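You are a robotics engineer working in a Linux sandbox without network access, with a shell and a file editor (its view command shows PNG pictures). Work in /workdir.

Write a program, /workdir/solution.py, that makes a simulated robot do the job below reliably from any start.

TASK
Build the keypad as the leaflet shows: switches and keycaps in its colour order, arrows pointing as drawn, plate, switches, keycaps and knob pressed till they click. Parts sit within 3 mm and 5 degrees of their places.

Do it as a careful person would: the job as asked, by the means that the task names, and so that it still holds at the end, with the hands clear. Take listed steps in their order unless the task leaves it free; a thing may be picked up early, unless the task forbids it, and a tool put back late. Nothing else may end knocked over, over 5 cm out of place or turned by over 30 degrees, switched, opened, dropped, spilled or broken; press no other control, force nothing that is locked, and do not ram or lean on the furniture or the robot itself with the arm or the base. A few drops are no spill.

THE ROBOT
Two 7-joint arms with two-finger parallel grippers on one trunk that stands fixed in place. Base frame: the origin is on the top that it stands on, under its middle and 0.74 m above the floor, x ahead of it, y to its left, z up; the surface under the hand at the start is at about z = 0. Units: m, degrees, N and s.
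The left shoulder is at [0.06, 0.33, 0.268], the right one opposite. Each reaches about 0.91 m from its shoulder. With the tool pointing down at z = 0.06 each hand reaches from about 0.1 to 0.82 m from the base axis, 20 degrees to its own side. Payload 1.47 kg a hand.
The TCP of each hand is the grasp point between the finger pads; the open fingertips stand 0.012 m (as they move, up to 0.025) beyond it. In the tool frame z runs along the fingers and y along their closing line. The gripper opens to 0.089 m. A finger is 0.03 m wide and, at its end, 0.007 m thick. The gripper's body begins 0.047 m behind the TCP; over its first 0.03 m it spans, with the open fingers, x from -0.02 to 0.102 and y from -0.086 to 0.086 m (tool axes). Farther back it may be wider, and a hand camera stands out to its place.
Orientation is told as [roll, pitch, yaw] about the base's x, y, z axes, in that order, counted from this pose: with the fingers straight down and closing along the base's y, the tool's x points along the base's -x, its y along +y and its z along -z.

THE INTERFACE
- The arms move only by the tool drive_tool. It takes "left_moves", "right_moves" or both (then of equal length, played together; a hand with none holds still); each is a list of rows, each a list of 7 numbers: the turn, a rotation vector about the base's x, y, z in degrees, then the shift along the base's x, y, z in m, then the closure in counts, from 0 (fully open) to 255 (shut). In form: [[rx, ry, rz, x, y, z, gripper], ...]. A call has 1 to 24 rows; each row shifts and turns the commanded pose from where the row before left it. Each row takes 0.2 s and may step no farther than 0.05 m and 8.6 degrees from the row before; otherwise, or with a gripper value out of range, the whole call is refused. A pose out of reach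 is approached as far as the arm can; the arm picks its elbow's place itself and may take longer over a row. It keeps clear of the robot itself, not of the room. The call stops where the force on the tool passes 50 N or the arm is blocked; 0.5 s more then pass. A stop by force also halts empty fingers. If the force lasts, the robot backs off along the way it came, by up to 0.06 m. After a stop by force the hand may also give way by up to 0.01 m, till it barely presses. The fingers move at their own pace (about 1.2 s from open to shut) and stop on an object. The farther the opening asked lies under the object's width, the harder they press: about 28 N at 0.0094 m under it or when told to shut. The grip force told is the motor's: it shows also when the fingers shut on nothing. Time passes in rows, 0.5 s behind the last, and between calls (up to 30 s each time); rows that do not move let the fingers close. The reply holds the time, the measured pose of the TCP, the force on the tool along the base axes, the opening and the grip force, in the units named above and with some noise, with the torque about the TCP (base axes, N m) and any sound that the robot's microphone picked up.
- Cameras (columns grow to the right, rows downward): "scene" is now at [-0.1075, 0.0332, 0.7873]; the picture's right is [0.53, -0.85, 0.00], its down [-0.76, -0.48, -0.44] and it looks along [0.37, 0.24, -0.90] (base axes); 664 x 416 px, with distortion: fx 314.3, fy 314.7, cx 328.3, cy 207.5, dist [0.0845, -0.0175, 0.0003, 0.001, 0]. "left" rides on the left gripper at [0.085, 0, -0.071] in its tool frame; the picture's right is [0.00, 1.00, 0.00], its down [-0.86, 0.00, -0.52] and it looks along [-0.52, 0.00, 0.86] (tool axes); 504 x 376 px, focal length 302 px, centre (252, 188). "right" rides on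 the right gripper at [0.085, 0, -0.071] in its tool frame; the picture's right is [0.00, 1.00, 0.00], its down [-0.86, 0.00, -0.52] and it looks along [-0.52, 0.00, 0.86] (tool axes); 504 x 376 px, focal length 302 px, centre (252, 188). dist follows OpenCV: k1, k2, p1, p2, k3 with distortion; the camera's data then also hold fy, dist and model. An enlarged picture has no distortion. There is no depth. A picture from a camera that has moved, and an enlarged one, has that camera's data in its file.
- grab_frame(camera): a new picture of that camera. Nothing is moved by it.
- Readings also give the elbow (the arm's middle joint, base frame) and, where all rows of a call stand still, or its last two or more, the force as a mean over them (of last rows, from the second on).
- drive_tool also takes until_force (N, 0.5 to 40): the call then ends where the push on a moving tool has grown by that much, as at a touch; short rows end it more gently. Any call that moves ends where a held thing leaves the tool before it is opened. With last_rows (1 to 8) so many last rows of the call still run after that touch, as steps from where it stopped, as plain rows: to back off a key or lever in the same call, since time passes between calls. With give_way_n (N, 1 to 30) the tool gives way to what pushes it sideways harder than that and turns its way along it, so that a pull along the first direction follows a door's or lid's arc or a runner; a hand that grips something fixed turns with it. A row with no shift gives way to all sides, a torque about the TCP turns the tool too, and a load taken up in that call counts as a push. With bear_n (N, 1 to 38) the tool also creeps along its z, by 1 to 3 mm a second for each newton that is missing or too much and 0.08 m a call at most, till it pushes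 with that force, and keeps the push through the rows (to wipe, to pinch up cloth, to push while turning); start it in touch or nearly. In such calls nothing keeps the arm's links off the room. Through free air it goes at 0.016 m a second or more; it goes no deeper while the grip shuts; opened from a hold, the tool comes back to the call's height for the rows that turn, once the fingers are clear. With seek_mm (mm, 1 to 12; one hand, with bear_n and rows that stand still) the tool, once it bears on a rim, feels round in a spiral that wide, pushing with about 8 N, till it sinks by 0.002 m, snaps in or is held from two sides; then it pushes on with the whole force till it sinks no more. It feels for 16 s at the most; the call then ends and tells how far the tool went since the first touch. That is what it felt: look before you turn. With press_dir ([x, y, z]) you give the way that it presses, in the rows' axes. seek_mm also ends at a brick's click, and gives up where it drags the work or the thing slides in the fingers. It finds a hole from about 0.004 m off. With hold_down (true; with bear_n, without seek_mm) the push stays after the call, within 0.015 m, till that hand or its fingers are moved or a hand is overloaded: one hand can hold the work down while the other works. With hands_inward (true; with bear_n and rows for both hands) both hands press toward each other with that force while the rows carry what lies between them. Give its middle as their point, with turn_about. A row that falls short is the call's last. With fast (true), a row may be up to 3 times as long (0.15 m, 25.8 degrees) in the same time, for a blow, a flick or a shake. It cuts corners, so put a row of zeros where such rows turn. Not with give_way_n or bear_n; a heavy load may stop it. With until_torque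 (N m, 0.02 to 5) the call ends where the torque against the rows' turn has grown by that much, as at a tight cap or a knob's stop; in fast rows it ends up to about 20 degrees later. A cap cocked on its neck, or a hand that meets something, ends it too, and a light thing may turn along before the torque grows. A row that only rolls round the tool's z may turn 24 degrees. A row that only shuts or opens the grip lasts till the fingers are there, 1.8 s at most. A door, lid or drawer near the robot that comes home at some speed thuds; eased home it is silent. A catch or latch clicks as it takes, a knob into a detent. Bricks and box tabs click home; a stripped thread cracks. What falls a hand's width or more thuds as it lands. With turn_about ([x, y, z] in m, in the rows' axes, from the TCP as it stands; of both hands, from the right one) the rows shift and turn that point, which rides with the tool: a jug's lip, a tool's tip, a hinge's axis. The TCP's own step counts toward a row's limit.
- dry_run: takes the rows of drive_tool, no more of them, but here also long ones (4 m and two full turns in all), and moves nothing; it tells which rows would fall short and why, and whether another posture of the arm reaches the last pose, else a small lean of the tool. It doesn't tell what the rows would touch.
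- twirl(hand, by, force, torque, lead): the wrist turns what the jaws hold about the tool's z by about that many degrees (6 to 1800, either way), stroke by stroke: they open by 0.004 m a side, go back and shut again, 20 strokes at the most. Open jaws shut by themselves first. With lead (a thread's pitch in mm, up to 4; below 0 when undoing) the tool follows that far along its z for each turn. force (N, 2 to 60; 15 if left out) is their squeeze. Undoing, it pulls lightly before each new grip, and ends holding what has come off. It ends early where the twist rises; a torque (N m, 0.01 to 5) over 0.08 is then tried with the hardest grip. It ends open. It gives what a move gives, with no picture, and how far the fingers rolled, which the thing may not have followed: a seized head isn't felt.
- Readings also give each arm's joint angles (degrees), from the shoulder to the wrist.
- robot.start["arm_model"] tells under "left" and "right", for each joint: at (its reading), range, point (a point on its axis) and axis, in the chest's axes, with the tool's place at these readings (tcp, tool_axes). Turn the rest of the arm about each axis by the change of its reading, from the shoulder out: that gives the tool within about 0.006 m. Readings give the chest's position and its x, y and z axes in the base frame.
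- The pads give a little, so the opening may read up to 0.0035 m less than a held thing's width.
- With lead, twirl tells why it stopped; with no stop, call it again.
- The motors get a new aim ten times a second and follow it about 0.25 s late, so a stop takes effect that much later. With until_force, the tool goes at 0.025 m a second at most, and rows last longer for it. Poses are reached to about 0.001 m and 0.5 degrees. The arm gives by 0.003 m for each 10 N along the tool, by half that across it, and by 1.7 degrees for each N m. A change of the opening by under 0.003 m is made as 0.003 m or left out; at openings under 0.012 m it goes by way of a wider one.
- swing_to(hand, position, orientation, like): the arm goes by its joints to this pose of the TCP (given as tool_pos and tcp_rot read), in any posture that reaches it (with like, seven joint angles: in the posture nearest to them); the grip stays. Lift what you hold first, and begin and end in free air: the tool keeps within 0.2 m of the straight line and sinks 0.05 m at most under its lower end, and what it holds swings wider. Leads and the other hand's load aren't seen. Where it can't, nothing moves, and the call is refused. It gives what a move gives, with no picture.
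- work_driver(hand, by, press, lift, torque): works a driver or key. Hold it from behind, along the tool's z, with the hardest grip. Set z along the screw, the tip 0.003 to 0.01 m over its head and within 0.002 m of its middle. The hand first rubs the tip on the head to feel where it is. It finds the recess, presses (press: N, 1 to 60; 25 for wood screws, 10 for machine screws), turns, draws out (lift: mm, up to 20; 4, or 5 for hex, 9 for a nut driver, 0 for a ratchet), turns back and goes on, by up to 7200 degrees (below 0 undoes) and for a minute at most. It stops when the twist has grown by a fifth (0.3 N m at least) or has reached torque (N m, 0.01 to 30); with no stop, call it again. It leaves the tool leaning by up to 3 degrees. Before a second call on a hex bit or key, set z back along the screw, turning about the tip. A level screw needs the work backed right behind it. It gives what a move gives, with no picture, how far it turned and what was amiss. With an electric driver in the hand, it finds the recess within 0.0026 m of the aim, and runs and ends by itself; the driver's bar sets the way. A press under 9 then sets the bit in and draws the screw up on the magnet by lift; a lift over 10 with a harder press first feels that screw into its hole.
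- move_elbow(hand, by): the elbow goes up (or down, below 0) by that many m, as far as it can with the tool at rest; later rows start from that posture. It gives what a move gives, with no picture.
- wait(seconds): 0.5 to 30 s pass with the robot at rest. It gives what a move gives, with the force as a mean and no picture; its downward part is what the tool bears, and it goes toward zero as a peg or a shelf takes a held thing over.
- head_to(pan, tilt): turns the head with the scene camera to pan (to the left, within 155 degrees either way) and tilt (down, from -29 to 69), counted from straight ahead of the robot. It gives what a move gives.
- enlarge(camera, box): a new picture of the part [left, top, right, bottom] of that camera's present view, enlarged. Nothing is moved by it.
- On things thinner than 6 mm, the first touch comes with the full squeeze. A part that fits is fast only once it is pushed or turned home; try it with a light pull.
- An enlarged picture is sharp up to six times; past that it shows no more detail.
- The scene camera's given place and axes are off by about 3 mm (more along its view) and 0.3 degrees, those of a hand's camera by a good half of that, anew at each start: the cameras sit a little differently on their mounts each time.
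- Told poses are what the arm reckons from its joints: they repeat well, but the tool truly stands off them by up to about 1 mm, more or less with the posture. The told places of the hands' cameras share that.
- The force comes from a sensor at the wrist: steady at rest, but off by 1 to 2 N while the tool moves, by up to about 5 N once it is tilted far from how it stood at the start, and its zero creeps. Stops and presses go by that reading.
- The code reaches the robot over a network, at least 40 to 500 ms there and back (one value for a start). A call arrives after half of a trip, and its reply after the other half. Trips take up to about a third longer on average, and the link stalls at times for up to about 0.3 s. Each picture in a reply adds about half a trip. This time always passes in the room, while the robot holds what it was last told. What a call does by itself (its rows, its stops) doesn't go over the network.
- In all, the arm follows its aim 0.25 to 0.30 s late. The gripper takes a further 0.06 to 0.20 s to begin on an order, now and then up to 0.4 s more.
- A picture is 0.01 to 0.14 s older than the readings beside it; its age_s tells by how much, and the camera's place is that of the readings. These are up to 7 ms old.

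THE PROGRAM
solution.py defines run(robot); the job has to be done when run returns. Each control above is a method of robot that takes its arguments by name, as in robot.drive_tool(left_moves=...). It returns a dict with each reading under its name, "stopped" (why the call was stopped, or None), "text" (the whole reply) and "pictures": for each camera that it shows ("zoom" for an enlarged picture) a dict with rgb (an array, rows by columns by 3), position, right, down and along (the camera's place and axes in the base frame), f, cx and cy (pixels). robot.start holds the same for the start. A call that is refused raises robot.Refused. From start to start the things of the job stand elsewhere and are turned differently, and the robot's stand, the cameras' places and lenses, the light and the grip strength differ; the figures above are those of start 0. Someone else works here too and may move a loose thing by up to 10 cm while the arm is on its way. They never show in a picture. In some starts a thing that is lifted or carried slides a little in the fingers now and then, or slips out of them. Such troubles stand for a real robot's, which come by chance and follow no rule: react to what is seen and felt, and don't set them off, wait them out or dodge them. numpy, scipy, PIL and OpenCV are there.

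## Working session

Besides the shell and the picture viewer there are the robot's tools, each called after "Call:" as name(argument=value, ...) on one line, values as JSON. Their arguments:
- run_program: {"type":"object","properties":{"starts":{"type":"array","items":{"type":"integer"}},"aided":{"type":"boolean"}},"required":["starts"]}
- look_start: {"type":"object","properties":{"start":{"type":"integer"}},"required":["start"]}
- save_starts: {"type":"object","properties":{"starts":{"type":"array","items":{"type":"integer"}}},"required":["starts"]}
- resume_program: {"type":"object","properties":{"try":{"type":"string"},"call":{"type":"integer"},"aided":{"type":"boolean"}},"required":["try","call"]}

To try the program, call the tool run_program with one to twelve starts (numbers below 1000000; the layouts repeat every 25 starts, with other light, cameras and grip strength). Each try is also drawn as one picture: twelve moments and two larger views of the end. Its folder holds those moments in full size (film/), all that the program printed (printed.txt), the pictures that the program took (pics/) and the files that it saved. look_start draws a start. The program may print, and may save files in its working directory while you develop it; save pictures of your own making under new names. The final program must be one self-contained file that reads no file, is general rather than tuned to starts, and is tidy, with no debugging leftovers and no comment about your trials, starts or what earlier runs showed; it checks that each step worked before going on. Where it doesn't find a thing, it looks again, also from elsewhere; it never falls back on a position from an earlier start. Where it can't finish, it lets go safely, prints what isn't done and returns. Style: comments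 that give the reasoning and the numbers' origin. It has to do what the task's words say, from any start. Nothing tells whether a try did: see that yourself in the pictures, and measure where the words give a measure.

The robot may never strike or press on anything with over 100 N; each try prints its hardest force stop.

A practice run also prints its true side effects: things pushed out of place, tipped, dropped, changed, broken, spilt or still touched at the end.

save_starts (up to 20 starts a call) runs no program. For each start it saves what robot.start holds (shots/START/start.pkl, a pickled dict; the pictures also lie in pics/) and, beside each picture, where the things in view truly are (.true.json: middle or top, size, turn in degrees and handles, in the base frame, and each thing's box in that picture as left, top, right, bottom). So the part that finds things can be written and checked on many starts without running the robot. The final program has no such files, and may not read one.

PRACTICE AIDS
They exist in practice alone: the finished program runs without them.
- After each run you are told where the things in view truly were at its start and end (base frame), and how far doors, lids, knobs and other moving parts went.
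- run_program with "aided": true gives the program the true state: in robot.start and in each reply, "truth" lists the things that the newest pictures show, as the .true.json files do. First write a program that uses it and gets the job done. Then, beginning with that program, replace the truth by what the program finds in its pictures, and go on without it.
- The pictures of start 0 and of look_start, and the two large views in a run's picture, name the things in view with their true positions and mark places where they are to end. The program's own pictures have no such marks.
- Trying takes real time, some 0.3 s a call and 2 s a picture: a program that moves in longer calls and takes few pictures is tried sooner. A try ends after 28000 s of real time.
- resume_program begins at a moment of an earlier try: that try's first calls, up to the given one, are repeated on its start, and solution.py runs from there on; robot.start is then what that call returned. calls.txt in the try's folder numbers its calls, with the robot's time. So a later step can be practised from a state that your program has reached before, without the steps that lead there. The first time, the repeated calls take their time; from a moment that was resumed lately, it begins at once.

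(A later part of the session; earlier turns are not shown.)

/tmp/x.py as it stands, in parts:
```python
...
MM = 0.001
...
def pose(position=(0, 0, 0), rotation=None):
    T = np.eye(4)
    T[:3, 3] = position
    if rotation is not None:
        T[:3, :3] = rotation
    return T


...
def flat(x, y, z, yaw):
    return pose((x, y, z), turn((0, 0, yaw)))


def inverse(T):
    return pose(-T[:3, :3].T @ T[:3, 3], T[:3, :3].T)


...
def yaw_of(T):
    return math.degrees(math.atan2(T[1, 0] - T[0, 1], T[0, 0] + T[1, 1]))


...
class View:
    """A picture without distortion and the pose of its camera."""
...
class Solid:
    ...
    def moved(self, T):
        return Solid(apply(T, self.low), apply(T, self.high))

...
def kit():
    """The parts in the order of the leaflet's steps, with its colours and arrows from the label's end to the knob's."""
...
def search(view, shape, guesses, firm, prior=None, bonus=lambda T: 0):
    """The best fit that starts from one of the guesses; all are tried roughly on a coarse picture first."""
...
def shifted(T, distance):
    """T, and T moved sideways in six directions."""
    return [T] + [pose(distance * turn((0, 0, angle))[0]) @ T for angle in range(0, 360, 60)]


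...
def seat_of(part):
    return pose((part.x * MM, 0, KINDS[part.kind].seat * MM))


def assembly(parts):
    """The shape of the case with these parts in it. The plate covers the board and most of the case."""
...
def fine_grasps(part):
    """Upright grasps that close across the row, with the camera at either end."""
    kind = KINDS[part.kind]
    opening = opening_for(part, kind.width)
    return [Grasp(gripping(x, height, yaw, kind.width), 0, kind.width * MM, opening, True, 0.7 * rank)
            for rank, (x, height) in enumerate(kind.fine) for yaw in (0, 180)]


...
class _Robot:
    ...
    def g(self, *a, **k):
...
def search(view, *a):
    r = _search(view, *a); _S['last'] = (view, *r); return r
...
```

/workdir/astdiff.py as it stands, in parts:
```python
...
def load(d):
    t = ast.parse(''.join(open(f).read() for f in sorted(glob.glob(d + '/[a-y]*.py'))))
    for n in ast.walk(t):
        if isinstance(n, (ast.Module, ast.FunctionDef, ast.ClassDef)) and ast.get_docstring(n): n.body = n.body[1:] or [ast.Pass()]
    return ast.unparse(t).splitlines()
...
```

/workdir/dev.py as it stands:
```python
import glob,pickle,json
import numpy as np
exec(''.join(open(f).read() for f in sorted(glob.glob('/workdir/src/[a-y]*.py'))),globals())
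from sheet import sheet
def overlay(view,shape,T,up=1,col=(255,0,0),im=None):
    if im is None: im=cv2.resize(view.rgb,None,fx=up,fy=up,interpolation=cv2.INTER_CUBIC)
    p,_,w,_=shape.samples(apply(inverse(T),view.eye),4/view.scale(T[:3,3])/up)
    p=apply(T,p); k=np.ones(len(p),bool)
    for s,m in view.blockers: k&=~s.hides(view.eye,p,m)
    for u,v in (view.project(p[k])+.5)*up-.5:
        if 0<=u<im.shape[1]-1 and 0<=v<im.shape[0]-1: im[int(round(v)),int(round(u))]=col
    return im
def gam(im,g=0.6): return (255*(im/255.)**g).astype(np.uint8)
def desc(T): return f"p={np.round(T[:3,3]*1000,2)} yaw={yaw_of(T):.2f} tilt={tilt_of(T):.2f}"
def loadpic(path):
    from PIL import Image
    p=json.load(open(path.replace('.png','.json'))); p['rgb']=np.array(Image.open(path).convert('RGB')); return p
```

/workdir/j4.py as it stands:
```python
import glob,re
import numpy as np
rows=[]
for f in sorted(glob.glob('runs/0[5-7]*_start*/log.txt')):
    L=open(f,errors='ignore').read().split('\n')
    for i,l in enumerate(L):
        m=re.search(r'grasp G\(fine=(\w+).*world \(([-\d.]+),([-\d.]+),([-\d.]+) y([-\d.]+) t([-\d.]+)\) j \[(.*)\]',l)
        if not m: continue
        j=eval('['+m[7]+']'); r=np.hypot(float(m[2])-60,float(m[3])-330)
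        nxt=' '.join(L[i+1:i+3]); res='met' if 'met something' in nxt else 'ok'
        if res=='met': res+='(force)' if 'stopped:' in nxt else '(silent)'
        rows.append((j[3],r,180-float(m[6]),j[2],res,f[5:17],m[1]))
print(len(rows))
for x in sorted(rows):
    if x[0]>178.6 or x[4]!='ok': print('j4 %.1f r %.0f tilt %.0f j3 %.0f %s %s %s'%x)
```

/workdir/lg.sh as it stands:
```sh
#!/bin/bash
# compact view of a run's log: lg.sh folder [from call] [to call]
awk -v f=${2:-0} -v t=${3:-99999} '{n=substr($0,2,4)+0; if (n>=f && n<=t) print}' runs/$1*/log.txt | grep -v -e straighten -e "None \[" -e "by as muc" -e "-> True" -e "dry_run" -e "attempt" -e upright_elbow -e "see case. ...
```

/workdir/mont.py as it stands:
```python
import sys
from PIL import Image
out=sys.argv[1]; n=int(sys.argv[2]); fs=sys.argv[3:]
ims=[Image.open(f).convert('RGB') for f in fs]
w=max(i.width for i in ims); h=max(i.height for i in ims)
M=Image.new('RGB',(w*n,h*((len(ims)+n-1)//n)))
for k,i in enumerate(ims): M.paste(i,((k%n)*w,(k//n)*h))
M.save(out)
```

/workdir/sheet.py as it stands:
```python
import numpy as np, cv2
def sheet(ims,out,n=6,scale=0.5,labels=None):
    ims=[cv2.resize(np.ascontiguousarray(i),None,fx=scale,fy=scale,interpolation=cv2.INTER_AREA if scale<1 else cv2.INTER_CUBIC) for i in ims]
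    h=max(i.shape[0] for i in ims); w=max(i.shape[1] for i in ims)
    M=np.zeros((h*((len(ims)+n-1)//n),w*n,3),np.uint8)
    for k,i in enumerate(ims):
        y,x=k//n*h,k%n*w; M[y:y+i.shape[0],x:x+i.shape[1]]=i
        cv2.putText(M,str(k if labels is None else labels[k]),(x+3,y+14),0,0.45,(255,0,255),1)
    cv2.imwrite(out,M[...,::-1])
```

View /workdir/v.png

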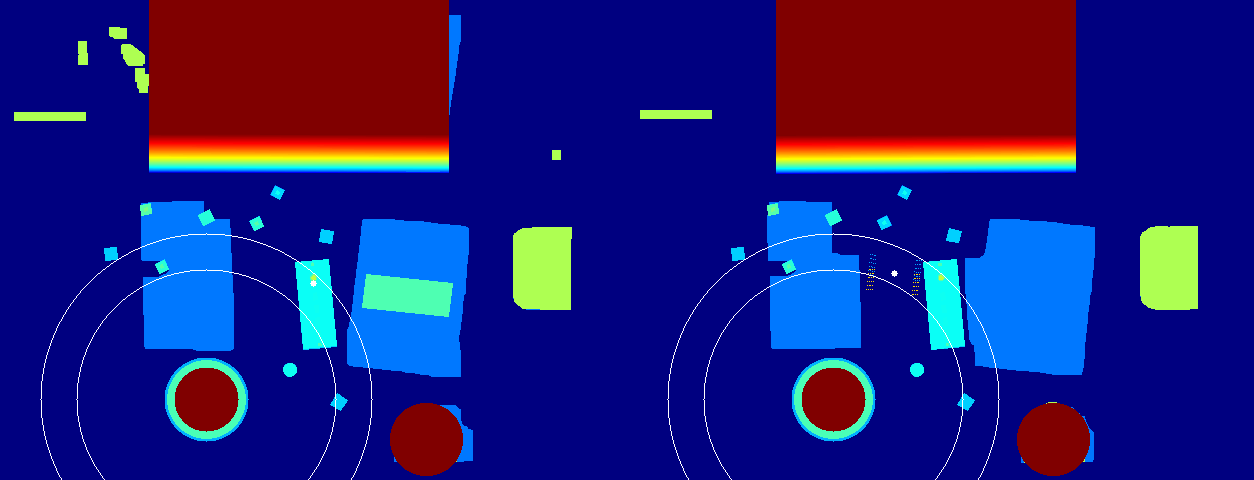

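```bash
cd /workdir && awk '{n=substr($0,2,4)+0; if (n>=192 && n<=197 || n>=208 && n<=211) print}' runs/072_start127/log.txt | cut -c1-220; cat > radii.py <<'E'
from dev import *
P=pickle.load(open('layout_poses.pkl','rb')); parts=kit(); base=np.array([.06,.33])
rows=[]
for k in sorted(P):
    T=P[k][0]; out=[]
    for part in parts[1:]:
        rs=[np.linalg.norm((T@seat_of(part)@g.tool)[:2,3]-base) for g in fine_grasps(part)]
        out.append(max(rs))
    rows.append((min(out),k,np.round(T[:2,3]*1000),round(yaw_of(T))))
for r in sorted(rows): print('%.3f'%r[0],*r[1:])
E
python3 radii.py; python3 j4.py | tail -45
```

```text
[ 193    311]     grasp G(fine=True askew=0 c=2.1 (0.0,0.0,23.9 y0.0 t180.0)) world (236.2,240.6,23.9 y0.0 t180.0) j [13.2, -46.1, 22.7, 180.9, 23.0, 45.2, 6.3]
[ 196    324]     SETBACK a finger met something beside the plate
[ 197    325] attempt plate
[ 197    325]   straighten_arm
[ 197    325]     -> None [12.2, -53.8, 20.6, 178.2, 20.2, 55.5, 6.5]
[ 197    325]   check_board
[ 209    335]     grasp G(fine=False askew=0 c=8.8 (22.0,0.0,22.7 y0.0 t180.0)) world (257.8,237.8,22.7 y0.0 t180.0) j [8.4, -37.8, 24.2, 177.1, 22.3, 40.6, 3.9]
[ 210    339]     stopped: stopped in row 18 (left hand): the force on the tool changed by as muc [0.2578, 0.2378, 0.0293] [-0.4, 0.0, 0.8]
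[ 210    339]     SETBACK a finger met something beside the plate
[ 211    341] attempt plate
[ 211    341]   straighten_arm
[ 211    341]     -> None [8.8, -39.8, 23.7, 176.8, 21.8, 42.8, 4.4]
[ 211    341]   check_board
0.095 9 [149. 260.] 88
0.188 24 [222. 185.] -2
0.199 2 [202. 163.] 5
0.209 3 [268. 230.] 103
0.209 20 [189. 165.] 39
0.223 12 [229. 158.] 12
0.225 19 [241. 169.] 18
0.236 7 [289. 224.] 95
0.246 16 [239. 134.] 9
0.257 23 [330. 243.] 30
0.259 1 [268. 157.] 30
0.261 5 [298. 160.] 1
0.262 21 [312. 214.] 91
0.268 22 [347. 225.] 138
0.270 4 [311. 213.] 52
0.282 14 [231.  71.] 81
0.283 13 [307. 160.] 26
0.288 15 [277. 116.] 75
0.289 11 [324. 155.] 10
0.292 18 [257.  78.] 87
0.294 6 [307. 143.] 26
0.308 8 [359. 181.] 21
0.319 0 [375. 167.] 0
0.342 17 [401. 162.] 164
0.342 10 [402. 169.] -1
j4 179.4 r 204 tilt 0 j3 -24 ok 056_start102 True
j4 179.4 r 209 tilt 0 j3 6 ok 065_start44/ True
j4 179.5 r 242 tilt 10 j3 -2 ok 067_start72/ False
j4 179.5 r 291 tilt 23 j3 -5 ok 067_start62/ False
j4 179.6 r 206 tilt 0 j3 8 ok 053_start56/ True
j4 179.7 r 206 tilt 0 j3 8 ok 054_start81/ True
j4 179.7 r 245 tilt 10 j3 24 ok 067_start67/ False
j4 179.8 r 207 tilt 0 j3 7 ok 056_start106 True
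j4 179.9 r 201 tilt 0 j3 -17 ok 056_start104 True
j4 179.9 r 244 tilt 10 j3 1 ok 061_start46/ False
j4 179.9 r 254 tilt 10 j3 27 ok 061_start46/ False
j4 179.9 r 257 tilt 10 j3 -17 ok 067_start70/ False
j4 180.1 r 191 tilt 0 j3 -44 ok 067_start67/ False
j4 180.1 r 200 tilt 0 j3 26 ok 065_start40/ True
j4 180.2 r 200 tilt 0 j3 -26 ok 056_start104 True
j4 180.5 r 241 tilt 10 j3 -1 ok 067_start72/ False
j4 180.6 r 240 tilt 10 j3 -2 ok 067_start67/ False
j4 180.7 r 199 tilt 0 j3 -16 ok 054_start79/ True
j4 180.7 r 200 tilt 0 j3 18 ok 067_start67/ True
j4 180.7 r 200 tilt 0 j3 -16 ok 061_start23/ True
j4 180.8 r 185 tilt 0 j3 -43 ok 065_start41/ True
j4 180.8 r 189 tilt 0 j3 -35 ok 053_start56/ True
j4 180.8 r 199 tilt 0 j3 -15 ok 053_start54/ True
j4 180.8 r 200 tilt 0 j3 -14 ok 061_start48/ True
j4 180.8 r 243 tilt 19 j3 10 ok 065_start47/ False
j4 180.8 r 248 tilt 10 j3 24 ok 067_start72/ False
j4 180.8 r 258 tilt 19 j3 -1 ok 061_start21/ False
j4 180.9 r 190 tilt 0 j3 -32 ok 056_start106 True
j4 180.9 r 197 tilt 0 j3 15 ok 061_start21/ True
j4 180.9 r 198 tilt 0 j3 23 met(silent) 072_start127 True
j4 181.0 r 184 tilt 0 j3 -44 ok 067_start72/ True
j4 181.0 r 184 tilt 0 j3 -44 ok 067_start72/ True
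j4 181.0 r 197 tilt 0 j3 11 met(silent) 066_start21/ True
j4 181.0 r 198 tilt 0 j3 -20 ok 065_start40/ True
j4 181.0 r 200 tilt 0 j3 -12 ok 067_start65/ True
j4 181.1 r 186 tilt 0 j3 -41 ok 065_start43/ True
j4 181.1 r 193 tilt 0 j3 22 met(silent) 067_start67/ True
j4 181.1 r 196 tilt 0 j3 -14 ok 065_start42/ True
j4 181.1 r 198 tilt 0 j3 -14 ok 067_start65/ True
j4 181.1 r 200 tilt 0 j3 12 ok 065_start42/ True
j4 181.1 r 248 tilt 19 j3 -3 ok 061_start46/ False
j4 181.2 r 184 tilt 0 j3 -44 ok 065_start47/ True
j4 181.2 r 187 tilt 0 j3 -38 ok 056_start101 True
j4 181.3 r 190 tilt 0 j3 -32 ok 054_start81/ True
j4 181.3 r 197 tilt 0 j3 -5 ok 065_start41/ True
```

```bash
cd /workdir && ./lg.sh 072_start130 440 530 | cut -c1-140 | head -60; cat runs/073_start130/log.txt | grep -v -e "None \[" | cut -c1-200 | head -60
```

```text
443 see case (299.8,158.2,0.8 y1.0 t0.0) q=0.85 OK
444 seated True purple keycap (-0.2,0.1,0.0 y0.0 t0.0) q=0.67
444 take teal keycap [4]
448 see teal keycap (220.1,408.1,1.2 y173.3 t0.1) q=0.93 OK
450 grasp G(fine=False askew=0 c=8.6 (-1.0,0.0,28.4 y0.0 t170.0)) world (220.0,408.1,28.4 y173.3 t170.0)
452 gripped 18.1
453 put_aside
454 in hand teal keycap q=0.76 deg [ 0.9 0.4 -0.1] mm [ 0.11 -0.03 0.05] freez=-0.10 op=18.1
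463 -> False 
463 take teal keycap [4]
467 see teal keycap (417.3,347.9,1.5 y-142.7 t0.1) q=0.93 OK
469 grasp G(fine=True askew=0 c=0.0 (6.5,0.0,26.3 y0.0 t180.0)) world (411.5,343.4,26.3 y0.0 t180.0)
471 gripped 18.1
472  the held thing left the tool; the comman [0.4111, 0.3431, 0.0705] [-0.1, -0.2, -0.4]
472 SETBACK the arm was stopped on its way
474 survey [1]
490 see teal keycap (437.9,311.7,11.5 y-83.0 t176.9) q=0.92 OK
490 take teal keycap [4]
494 see teal keycap (440.1,311.1,13.0 y-50.9 t178.1) q=0.88 OK
496 grasp G(fine=False askew=-15 c=43.5 (0.0,9.7,-19.4 y-90.0 t34.2)) world (429.8,311.1,30.4 y-179.5 t144.0)
498 gripped 18.1
499 put_aside
500 in hand teal keycap q=0.73 deg [-5.7 3. 0.1] mm [-0.13 -1.53 0.89] freez=0.64 op=18.1
505 -> False 
508 take teal keycap [4]
512 see teal keycap (423.5,341.1,10.8 y-165.7 t103.3) q=0.89 OK
514 grasp G(fine=False askew=15 c=20.1 (-24.7,0.0,14.7 y180.0 t103.7)) world (407.0,333.5,30.4 y28.5 t153.0)
516 gripped 18.9
517 put_aside
518 in hand teal keycap q=0.49 deg [-0. -0.2 0.1] mm [ 0.6 -0.18 -0.67] freez=-0.14 op=18.9
523 -> False 
523 take teal keycap [4]
527 see teal keycap (419.4,340.3,1.2 y-135.3 t0.0) q=0.92 OK
529 grasp G(fine=True askew=0 c=0.0 (6.5,0.0,26.3 y0.0 t180.0)) world (415.3,336.3,26.3 y0.0 t180.0)
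[ 474      0] attempt teal keycap
[ 474      0]   straighten_arm
[ 474      0]   survey [1]
[ 477    762]     WATCH drive_tool [0.3077, 0.3335, 0.2976] [0.2, 31.2, -90.0] [-29.4, -56.7, 38.8, 144.5, 0.5, 82.2, 85.2] [([0.55, 0.124, 0.133], -90.0)]
[ 481    769]     WATCH drive_tool [0.3609, 0.3188, 0.2978] [-0.3, 0.0, 127.3] [4.3, -35.4, -1.6, 137.0, -1.1, 78.2, -49.5] [([0.55, 0.124, 0.133], -90.0)]
[ 482    773]     WATCH drive_tool [0.3132, 0.3163, 0.2978] [0.0, 31.2, 89.8] [13.1, -46.5, -27.0, 144.1, 11.9, 82.6, -97.7] [([0.55, 0.124, 0.133], -90.0)]
[ 486    777]     WATCH drive_tool [0.3018, 0.0665, 0.2977] [0.3, 30.8, 90.3] [29.9, -39.1, 2.9, 146.9, 32.7, 58.9, -71.3] [([0.55, 0.124, 0.133], -90.0)]
[ 489    784]     WATCH drive_tool [0.3124, 0.3172, 0.2981] [0.1, 31.0, 90.2] [13.0, -46.8, -26.9, 144.2, 11.7, 82.7, -97.2] [([0.55, 0.124, 0.133], -90.0)]
[ 490    784]     see teal keycap (437.8,311.8,11.9 y-170.6 t176.9) q=0.92 OK (437.9,311.8,11.4 y-170.6 t176.9)
[ 490    784]   take teal keycap [4]
[ 492    793]     WATCH drive_tool [0.4012, 0.3124, 0.0669] [0.3, 36.0, 179.2] [-49.0, -14.6, 63.8, 158.4, 154.3, 7.6, -136.2] [([0.55, 0.124, 0.133], -90.0)]
[ 493    794]     WATCH drive_tool [0.4011, 0.3125, 0.067] [0.3, 35.9, 179.1] [-48.9, -14.5, 63.7, 158.3, 154.1, 7.4, -136.1] [([0.55, 0.124, 0.133], -90.0)]
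[ 494    794]     see teal keycap (440.3,311.1,13.0 y-42.0 t177.8) q=0.89 OK (440.3,311.1,13.0 y-42.0 t177.8)
[ 496    798]     WATCH drive_tool [0.3961, 0.2994, 0.0629] [-1.3, 45.1, -166.4] [-59.7, -38.4, 93.4, 158.7, 175.7, 8.4, -117.2] [([0.55, 0.124, 0.133], -90.0)]
[ 497    800]     WATCH drive_tool [0.3961, 0.2994, 0.0629] [-1.4, 45.0, -166.6] [-59.7, -38.2, 93.3, 158.7, 175.5, 8.4, -117.3] [([0.55, 0.124, 0.133], -90.0)]
[ 498    800]     see teal keycap (439.8,310.4,12.7 y-72.3 t179.3) q=0.87 OK (440.1,310.6,11.1 y-72.3 t179.3)
[ 500    806]     WATCH drive_tool [0.4026, 0.3118, 0.0668] [0.9, 36.0, 179.6] [-54.9, -21.2, 74.3, 160.7, 141.9, 11.8, -116.3] [([0.55, 0.124, 0.133], -90.0)]
[ 500    806]     grasp G(fine=False askew=-15 c=43.2 (10.3,-0.0,-19.2 y180.0 t35.5)) world (429.6,310.9,30.3 y177.5 t144.0) j [-54.9, -21.2, 74.3, 160.7, 141.9, 11.8, -116.3]
[ 501    811]     WATCH drive_tool [0.4297, 0.3123, 0.031] [0.8, 36.1, 179.7] [-86.2, -25.9, 103.8, 155.3, 147.2, 19.8, -119.3] [([0.55, 0.124, 0.133], -90.0)]
[ 502    813]     WATCH drive_tool [0.4295, 0.3122, 0.031] [0.8, 36.1, 179.7] [-86.2, -25.9, 103.8, 155.4, 147.2, 19.8, -119.3] [([0.55, 0.124, 0.133], -90.0)]
[ 502    813]     gripped 18.1
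[ 503    815]     WATCH drive_tool [0.403, 0.3112, 0.0665] [0.9, 36.1, 179.7] [-55.1, -20.7, 74.3, 160.4, 143.4, 11.5, -118.1] [([0.55, 0.124, 0.133], -90.0)]
[ 503    815]     -> True 
[ 503    815]   put_aside
[ 504    815]     in hand teal keycap q=0.69 tool-nominal deg [-4.4  1.2  0.1] mm [-3.29  0.25  1.95] freez=0.45 op=18.1
[ 506    819]     stopped: stopped in row 10 (left hand): the arm was blocked; the commanded pose [0.4397, 0.3511, 0.078] [-0.3, -0.3, 0.2]
[ 506    819]     WATCH drive_tool [0.4397, 0.3511, 0.078] [0.1, -22.5, -153.5] [-43.6, 57.2, 59.4, 93.3, 145.2, -75.8, -129.0] [([0.552, 0.124, 0.133], -90.0)]
[ 506    819]     SETBACK the arm was stopped on its way
[ 507    821] WATCH drive_tool [0.4471, 0.3551, 0.0987] [0.1, -22.4, -153.6] [-43.6, 56.5, 60.6, 90.5, 145.9, -79.0, -129.8] [([0.552, 0.124, 0.133], -90.0)]
[ 508    822] stopped: stopped in row 1 (left hand): the held thing left the tool; the comman [0.4469, 0.3551, 0.0982] [-0.2, -0.5, 0.0]
[ 508    822] WATCH drive_tool [0.4469, 0.3551, 0.0982] [0.1, -22.4, -153.6] [-43.6, 56.5, 60.5, 90.5, 145.9, -78.9, -129.8] [([0.552, 0.124, 0.133], -90.0)]
[ 508    822] attempt teal keycap
[ 508    822]   straighten_arm
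[ 510    825]     WATCH drive_tool [0.3095, 0.3461, 0.1707] [0.2, 0.0, -153.6] [-104.8, 26.7, 118.1, 138.5, 152.2, -57.9, -121.9] [([0.552, 0.124, 0.133], -90.0)]
[ 510    825]     upright_elbow
[ 511    833]       WATCH swing_to [0.3096, 0.3459, 0.1704] [0.3, -0.1, -153.4] [-4.2, -43.3, 0.3, 162.6, 0.6, 60.6, 22.3] [([0.552, 0.124, 0.133], -90.0)]
[ 511    833]   survey [1]
[ 514    838]     WATCH drive_tool [0.3077, 0.3351, 0.2979] [0.0, 31.2, -90.1] [-25.9, -54.2, 36.5, 144.5, -2.3, 82.3, 88.0] [([0.552, 0.124, 0.133], -90.0)]
[ 518    846]     WATCH drive_tool [0.3597, 0.3175, 0.2983] [-0.3, 0.0, 127.6] [8.9, -35.8, -4.8, 137.0, -3.1, 78.5, -46.8] [([0.552, 0.124, 0.133], -90.0)]
[ 519    849]     WATCH drive_tool [0.312, 0.3157, 0.2981] [-0.4, 31.0, 89.7] [17.3, -48.9, -29.6, 144.6, 9.2, 81.8, -94.5] [([0.552, 0.124, 0.133], -90.0)]
[ 523    853]     WATCH drive_tool [0.3022, 0.0662, 0.2978] [-0.1, 30.9, 89.9] [34.5, -39.2, -0.6, 147.3, 30.0, 57.2, -69.3] [([0.552, 0.124, 0.133], -90.0)]
[ 526    863]     WATCH drive_tool [0.3129, 0.3246, 0.2972] [0.2, 31.1, -97.1] [-44.8, -72.9, 46.3, 145.2, 16.8, 83.0, 62.4] [([0.552, 0.124, 0.133], -90.0)]
[ 527    865]     WATCH drive_tool [0.3085, 0.3331, 0.2979] [0.0, 31.0, -90.3] [-48.4, -72.3, 47.0, 143.7, 16.3, 85.6, 66.4] [([0.552, 0.124, 0.133], -90.0)]
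[ 528    865]     see teal keycap (412.9,354.4,2.2 y67.9 t0.6) q=0.94 OK (413.4,354.2,0.0 y67.9 t0.0)
[ 528    865]   take teal keycap [4]
[ 530    870]     WATCH drive_tool [0.4162, 0.36, 0.0717] [-0.4, -0.1, -112.4] [-79.5, -15.7, 77.4, 150.0, 26.0, 36.9, 43.6] [([0.552, 0.124, 0.133], -90.0)]
[ 531    871]     WATCH drive_tool [0.4164, 0.3597, 0.0717] [-0.3, 0.0, -112.4] [-79.3, -15.8, 77.3, 150.1, 26.1, 36.7, 43.6] [([0.552, 0.124, 0.133], -90.0)]
[ 532    871]     see teal keycap (413.2,354.6,1.0 y67.8 t0.2) q=0.93 OK (412.9,354.0,0.0 y67.8 t0.0)
[ 534    874]     WATCH drive_tool [0.4153, 0.3598, 0.0716] [0.1, 0.3, -111.9] [-78.0, -16.4, 76.3, 150.7, 27.2, 36.2, 43.4] [([0.552, 0.124, 0.133], -90.0)]
[ 534    874]     grasp G(fine=True askew=0 c=0.0 (6.5,0.0,26.3 y0.0 t180.0)) world (415.3,360.0,26.3 y0.0 t180.0) j [-78.0, -16.4, 76.3, 150.7, 27.2, 36.2, 43.4]
[ 535    879]     WATCH drive_tool [0.4153, 0.3602, 0.0267] [0.0, 0.3, -111.9] [-111.0, -13.5, 111.0, 151.4, 28.6, 26.5, 42.6] [([0.552, 0.124, 0.133], -90.0)]
[ 536    881]     WATCH drive_tool [0.4153, 0.3602, 0.0267] [0.0, 0.3, -111.9] [-111.0, -13.5, 110.9, 151.4, 28.6, 26.5, 42.6] [([0.552, 0.124, 0.133], -90.0)]
[ 536    881]     gripped 18.1
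[ 537    883]     WATCH drive_tool [0.4152, 0.3601, 0.0708] [0.4, -0.1, -112.4] [-75.2, -13.4, 72.9, 151.0, 23.2, 34.9, 45.5] [([0.552, 0.124, 0.133], -90.0)]
[ 537    883]     -> True 
[ 537    883]   insert
[ 539    887]     WATCH drive_tool [0.3178, 0.1586, 0.0985] [0.1, -0.2, -179.3] [-21.4, -31.6, 58.5, 157.0, 37.5, 47.6, 6.2] [([0.552, 0.124, 0.133], -90.0)]
[ 540    887]     see case (299.6,157.9,0.5 y1.0 t0.0) q=0.86 OK (299.3,157.9,-0.0 y1.0 t0.0)
[ 541    887]     in hand teal keycap q=0.88 tool-nominal deg [0.1 0.1 0. ] mm [0.04 0.04 0.09] freez=0.17 op=18.1
[ 542    891]     WATCH drive_tool [0.3185, 0.1586, 0.064] [0.1, -0.2, -179.1] [-26.1, -23.5, 65.5, 158.7, 36.9, 37.6, 7.6] [([0.552, 0.124, 0.133], -90.0)]
```

```bash
cd /workdir && cat runs/071_start130/printed.txt; head -5 runs/071_start130/calls.txt | cut -c1-200; wc -l runs/071_start130/calls.txt; ls runs/071_start130/pics/*zoom.png | wc -l; ls runs/071_start130/pics/*zoom.png | sed 's/.*\///' | tr '\n' ' '
```

```text
Not certain: the green keycap clicked, but isn't seen in its place.
1 1.5 s drive_tool
2 7.2 s drive_tool
3 8.4 s drive_tool
4 9.8 s drive_tool
5 10.2 s dry_run
642 runs/071_start130/calls.txt
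125
010_zoom.png 012_zoom.png 014_zoom.png 015_zoom.png 017_zoom.png 018_zoom.png 019_zoom.png 021_zoom.png 022_zoom.png 023_zoom.png 025_zoom.png 026_zoom.png 027_zoom.png 029_zoom.png 030_zoom.png 032_zoom.png 033_zoom.png 035_zoom.png 036_zoom.png 038_zoom.png 039_zoom.png 041_zoom.png 046_zoom.png 047_zoom.png 053_zoom.png 054_zoom.png 059_zoom.png 066_zoom.png 072_zoom.png 077_zoom.png 097_zoom.png 099_zoom.png 102_zoom.png 103_zoom.png 108_zoom.png 113_zoom.png 120_zoom.png 130_zoom.png 139_zoom.png 140_zoom.png 142_zoom.png 150_zoom.png 151_zoom.png 156_zoom.png 165_zoom.png 166_zoom.png 168_zoom.png 188_zoom.png 189_zoom.png 194_zoom.png 203_zoom.png 204_zoom.png 206_zoom.png 225_zoom.png 226_zoom.png 230_zoom.png 239_zoom.png 240_zoom.png 242_zoom.png 260_zoom.png 261_zoom.png 266_zoom.png 270_zoom.png 280_zoom.png 281_zoom.png 283_zoom.png 300_zoom.png 301_zoom.png 308_zoom.png 336_zoom.png 340_zoom.png 349_zoom.png 350_zoom.png 352_zoom.png 373_zoom.png 374_zoom.png 378_zoom.png 385_zoom.png 398_zoom.png 408_zoom.png 409_zoom.png 411_zoom.png 431_zoom.png 432_zoom.png 436_zoom.png 437_zoom.png 443_zoom.png 444_zoom.png 448_zoom.png 457_zoom.png 458_zoom.png 460_zoom.png 476_zoom.png 477_zoom.png 482_zoom.png 486_zoom.png 516_zoom.png 520_zoom.png 524_zoom.png 531_zoom.png 540_zoom.png 544_zoom.png 548_zoom.png 555_zoom.png 564_zoom.png 568_zoom.png 577_zoom.png 578_zoom.png 580_zoom.png 599_zoom.png 600_zoom.png 604_zoom.png 611_zoom.png 624_zoom.png 634_zoom.png 635_zoom.png 637_zoom.png 659_zoom.png 660_zoom.png 664_zoom.png 673_zoom.png 674_zoom.png 676_zoom.png 695_zoom.png 696_zoom.png 
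```

```bash
cd /workdir && python3 mont.py v.png 3 runs/071_start130/pics/{431,436,443,432,437,444}_zoom.png
```

```text
(no output)
```

View /workdir/v.png

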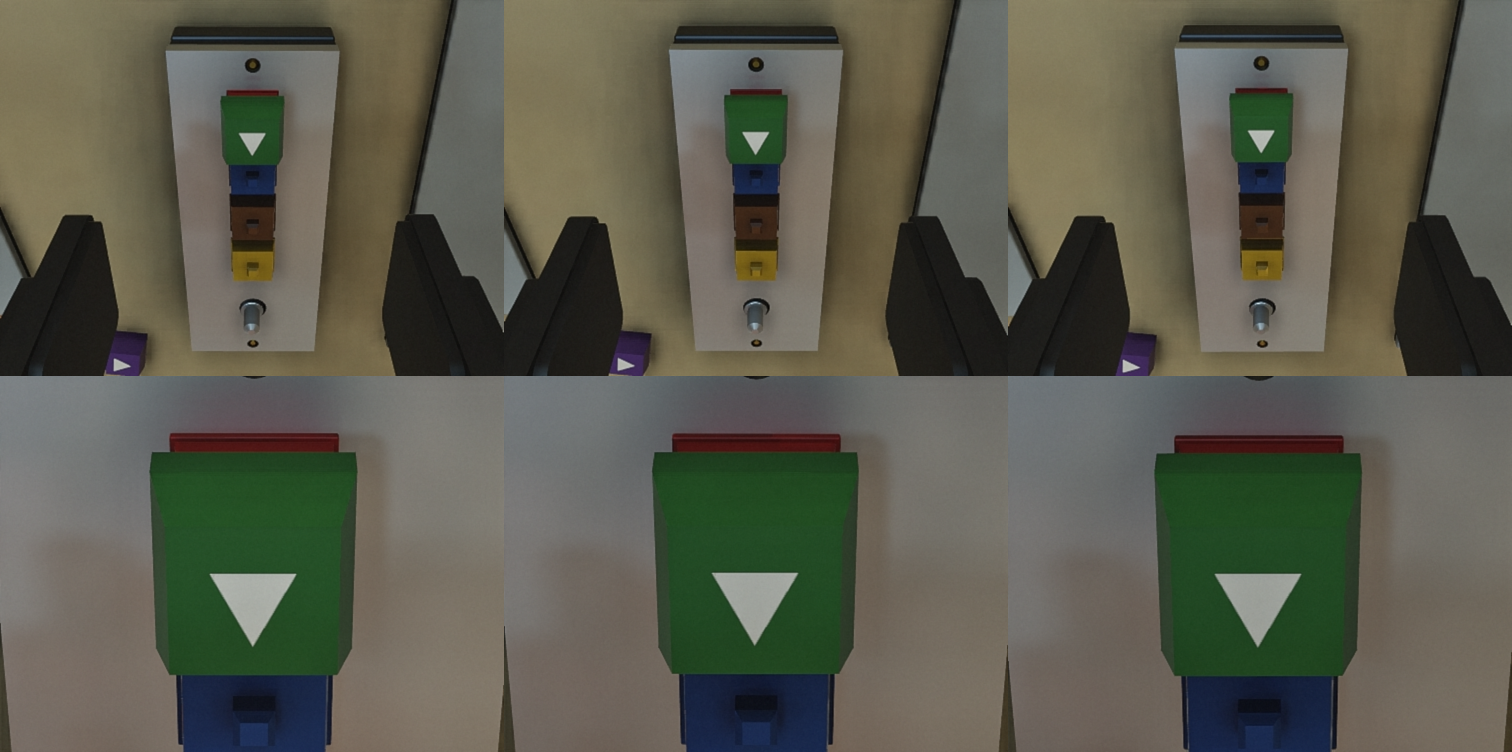

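```bash
cd /workdir && cat src/d_fit.py && cat > e130.py <<'E'
from dev import *
parts=kit(); built=parts[1:8]; cap=parts[7]
for a,b in ((431,432),(436,437),(443,444)):
    v=View(loadpic(f'runs/071_start130/pics/{a}_zoom.png'))
    T0=flat(.2995,.158,0,1)
    best=max((search(v,assembly(built),shifted(T0@pose((x*MM,y*MM,0)),2.5*MM),(8,8,3,.1,.1,8),T0) for x in (-6,0,6) for y in (-5,0,5)),key=lambda r:r[1])
    K=best[0]; print(desc(K),best[1])
    v=View(loadpic(f'runs/071_start130/pics/{b}_zoom.png'))
    v.blockers=[(s.moved(K),-0.2*MM) for s in assembly(built[:-1]).solids]
    seat=K@seat_of(cap)
    T,q=search(v,cap.shape,shifted(seat,MM),(3,3,.05,.1,.1,3),seat); print('  ',desc(inverse(seat)@T),q)
cv2.imwrite('v.png',overlay(v,cap.shape,T,2)[...,::-1])
E
python3 e130.py; grep -h "seated" runs/0[5-7]*_start*/log.txt | awk '{n=$0; sub(/.*seated /,"",n); split(n,a," "); k=(a[3] ~ /keycap|switch/) ? a[3] : a[2]; q=$NF; sub(/q=/,"",q); print k, a[1], q}' | sort -k1,1 -k2,2 -k3,3n | awk '{key=$1" "$2; c[key]++; v[key]=v[key] (c[key]<=12 ? " "$3 : ""); last[key]=$3} END {for (k in c) print k, c[k], v[k], "...", last[k]}' | sort
```

```text
# ---------------------------------------------------------------------------
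# Fitting a shape to the edges in a picture
# ---------------------------------------------------------------------------

def find_edges(view, shape, T, reach, spacing):
    """For points on the shape's visible edges: the nearest clear colour step across them, within reach pixels."""
    scale = view.scale(T[:3, 3])
    points, along, weight, side = shape.samples(apply(inverse(T), view.eye), spacing / scale)
    points, along = apply(T, points), along @ T[:3, :3].T
    pixels = view.project(points)
    keep = view.inside(pixels, 3)
    for solid, margin in view.blockers:
        keep &= ~solid.hides(view.eye, points, margin)
    points, along, weight, side, pixels = points[keep], along[keep], weight[keep], side[keep], pixels[keep]
    if len(points) < 8:
        return None
    tangent = view.project(points + along * 1e-4) - pixels
    tangent /= np.linalg.norm(tangent, axis=1, keepdims=True) + 1e-12
    normal = np.stack([tangent[:, 1], -tangent[:, 0]], 1)
    # Profiles across the edge, averaged along it against the grain.
    across = np.arange(-reach - 2, reach + 3, dtype=np.float32)
    image = view.smooth(1.0 if reach <= 6 else 1.6)
    profile = 0
    for shift in (-0.3 * spacing, 0, 0.3 * spacing):
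        grid = ((pixels + shift * tangent)[:, None] + across[None, :, None] * normal[:, None]).astype(np.float32)
        profile = profile + cv2.remap(image, grid, None, cv2.INTER_LINEAR, borderMode=cv2.BORDER_REPLICATE) / 3
    slope = (profile[:, 2:] - profile[:, :-2]) / 2
    # Relative to the square root of the brightness, so that edges within dark parts count as well.
    strength = np.linalg.norm(slope, axis=2)
    strength[side[:, None] * slope.sum(2) < 0] = 0
    contrast = strength / np.sqrt(profile[:, 1:-1].mean(2) + 10)
    middle = strength[:, 1:-1]
    peak = (middle >= strength[:, :-2]) & (middle > strength[:, 2:])
    merit = peak * np.tanh(contrast[:, 1:-1] / 0.45) * np.exp(-0.5 * (across[2:-2] / (0.8 * reach)) ** 2)
    best = merit.argmax(1)
    row = np.arange(len(best))
    a, b, c = (strength[row, best + k] for k in range(3))
    offset = best - reach + 0.5 * (a - c) / np.minimum(a - 2 * b + c, -1e-6) * peak[row, best]
    trust = peak[row, best] * np.clip(contrast[row, best + 1] / 0.25 - 0.3, 0, 1)
    return points, pixels, normal, offset, weight, trust


def fit(view, shape, T, firm, reaches=(12, 8, 5, 3, 3), prior=None):
    """Move pose T till the shape's edges lie on the picture's.

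    firm holds six tolerances (mm along its x, y, z, degrees about them) that tie the result to the prior
    (T itself if left out). Returns the pose and the share of the edges that were found in their places.
    """
    prior = T if prior is None else prior
    axes = np.kron(np.eye(2), prior[:3, :3])
    spring = axes @ np.diag(np.r_[np.multiply(firm[:3], MM), np.radians(firm[3:])] ** -2) @ axes.T
    for reach in reaches:
        found = find_edges(view, shape, T, reach, 7)
        if found is None:
            return T, 0.0
        points, pixels, normal, offset, weight, trust = found
        d = (points - view.eye) @ view.T[:3, :3]
        gradient = np.c_[normal, -np.sum(normal * d[:, :2], 1) / d[:, 2]] * (view.f / d[:, 2:]) @ view.T[:3, :3].T
        J = np.c_[gradient, np.cross(points - T[:3, 3], gradient)]
        drift = np.r_[prior[:3, 3] - T[:3, 3], np.radians(rotation_between(T, prior))]
        step = np.zeros(6)
        for width in (reach, 0.6 * reach, 0.4 * reach, 0.3 * reach):
            # Neighbouring points share their errors, so each counts as if it were 1.5 pixels uncertain.
            w = weight * trust / (1 + ((offset - J @ step) / width) ** 2) ** 2 / 1.5 ** 2
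            step = np.linalg.solve(J.T @ (J * w[:, None]) + spring, J.T @ (w * offset) + spring @ drift)
        T = pose(T[:3, 3] + step[:3], turn(np.degrees(step[3:])) @ T[:3, :3])
    hit = trust * np.exp(-0.5 * ((offset - J @ step) / 1.2) ** 2)
    return T, float(np.sum(weight * hit) / np.sum(weight))
p=[298.75 157.     2.46] yaw=1.05 tilt=0.03 0.8872174125969571
   p=[0.05 0.01 0.02] yaw=0.07 tilt=0.01 0.6703576633382435
p=[298.84 157.13   2.43] yaw=1.04 tilt=0.03 0.8958518889891475
   p=[0.06 0.02 0.02] yaw=0.06 tilt=0.01 0.6705667654945081
p=[298.62 156.99   2.49] yaw=1.04 tilt=0.03 0.8945564674693436
   p=[ 0.06 -0.01  0.02] yaw=0.03 tilt=0.01 0.6680826675521446
board True 96  0.72 0.77 0.78 0.78 0.78 0.79 0.79 0.80 0.80 0.80 0.81 0.81 ... 0.93
keycap True 225  0.56 0.58 0.62 0.62 0.62 0.66 0.67 0.67 0.67 0.67 0.68 0.68 ... 0.95
knob True 56  0.63 0.64 0.66 0.67 0.67 0.68 0.68 0.68 0.68 0.69 0.69 0.70 ... 0.81
plate True 56  0.78 0.86 0.87 0.89 0.89 0.90 0.90 0.90 0.90 0.91 0.91 0.91 ... 0.96
switch True 224  0.66 0.69 0.69 0.72 0.73 0.77 0.77 0.78 0.78 0.78 0.78 0.79 ... 0.95
```

```bash
cd /workdir && sed -n 111,185p src/f_sight.py
```

```text
    def patches_like(self, part, heights):
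        """For each cell: how well a patch of a small part's size has its colour while the surroundings have not."""
        layers = self.layers(heights)
        like, black = (np.array([likeness(rgb, colour) * seen for rgb, seen in layers])
                       for colour in (part.colour, "black"))
        if part.kind == "switch":
            # Upside down, it shows little more than its black base.
            like = np.maximum(like, 0.6 * black * cv2.dilate(cv2.blur(like.max(0), (3, 3)), disc(0.008)))
        like = np.float32(like.sum(0) / np.maximum(np.sum([seen for _, seen in layers], 0), 1))
        offsets = np.abs(np.arange(-14, 15)) * CELL
        outside = np.maximum.outer(offsets, offsets) - part.size[0] / 2
        inner, outer = outside < -MM, (outside > 3 * MM) & (outside < 8 * MM)
        within, around = (cv2.filter2D(like, -1, mask / mask.sum()) for mask in (inner, outer))
        # A stripe, like the edge of a shelf, goes on to both sides.
        directions = np.array([turn((0, 0, angle))[0, :2] for angle in range(0, 180, 15)])
        stripe = np.max([np.minimum(np.roll(within, step, (0, 1)), np.roll(within, -step, (0, 1)))
                         for step in np.rint((part.size[0] + 3 * MM) / CELL * directions).astype(int)], 0)
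        yield 0, within - np.maximum(around, stripe)

    def edges_like(self, part):
        """For each yaw and cell: how well the edges in the view from nearest above run like those of a long part."""
        field, nearest = np.zeros(GRID.shape[:2], np.complex64), np.full(GRID.shape[:2], np.inf)
        for view, (rgb, seen) in zip(self.views, self.layers(np.full(GRID.shape[:2], 0.015))):
            # Doubling the gradient's angle makes steps up and steps down count alike.
            doubled = ((cv2.Sobel(rgb, -1, 0, 1) + 1j * cv2.Sobel(rgb, -1, 1, 0)) ** 2).sum(2)
            distance = np.where(ndimage.minimum_filter(seen, 5), np.linalg.norm(GRID - view.eye[:2], axis=-1), np.inf)
            field = np.where(distance < nearest, doubled / (np.abs(doubled) + 0.3), field)
            nearest = np.minimum(nearest, distance)
        points, along, weight, _ = part.shape.samples(np.array([0, 0, 0.4]), CELL)
        reach = round(np.hypot(*part.size[:2]) / 2 / CELL) + 1
        for yaw in range(0, part.symmetry, 4):
            R, kernel = turn((0, 0, yaw))[:2], np.zeros((2 * reach + 1,) * 2, np.complex64)
            cells = tuple(np.rint(R @ points.T / CELL).astype(int) + reach)
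            np.add.at(kernel, cells, -weight * ((1, 1j) @ R @ along.T) ** 2)
            yield yaw, sum(cv2.filter2D(np.float32(f(field)), -1, f(kernel) / weight.sum()) for f in (np.real, np.imag))

    def candidates(self, part, scores, count):
        """The places and yaws with the best scores. Near to where the part was last known, less will do."""
        score, yaws = np.zeros((2, *GRID.shape[:2]))
        for yaw, other in scores:
            score, yaws = np.maximum(score, other), np.where(other > score, yaw, yaws)
        if part.lost is not None:
            score *= 1 + 2 * np.exp(-np.sum((GRID - part.lost) ** 2, -1) / 0.15 ** 2)
        # The leaflet shows pictures of the parts, and the shelves behind it hold packs of many colours.
        score[(self.leaflets > 0.02) | (np.linalg.norm(GRID - WORK_PLACE, axis=-1) > 0.47)] = 0
        found = []
        while len(found) < count and score.max() > 0.12:
            cell = np.unravel_index(score.argmax(), score.shape)
            found.append(flat(*GRID[cell], 0, yaws[cell]))
            score[np.linalg.norm(GRID - GRID[cell], axis=-1) < min(part.size[1], 0.025)] = 0
        return found


def search(view, shape, guesses, firm, prior=None, bonus=lambda T: 0):
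    """The best fit that starts from one of the guesses; all are tried roughly on a coarse picture first."""
    def merit(found):
        # Most things lie flat, and a tilt gives the fit more freedom to cling to the wrong edges.
        return found[1] - 0.002 * min(tilt_of(found[0]), 25) + bonus(found[0])

    coarse = view.reduced(max(1, round(view.scale(guesses[0][:3, 3]) * MM / 3.2)))
    fits = sorted((fit(coarse, shape, T, firm, (12, 8, 5), prior) for T in guesses), key=merit)
    fits = [fit(coarse, shape, T, firm, (6, 4, 3), prior)[0] for T, _ in fits[-8 - len(fits) // 25:]]
    return max((fit(view, shape, T, firm, (6, 4, 3), prior) for T in fits), key=merit)


def shifted(T, distance):
    """T, and T moved sideways in six directions."""
    return [T] + [pose(distance * turn((0, 0, angle))[0]) @ T for angle in range(0, 360, 60)]


def turned(part, T, rotation):
    """Pose T after a turn (rotation vector in the part's own axes) about the part's middle."""
    return T @ pose(part.middle, turn(rotation)) @ pose(-part.middle)
```

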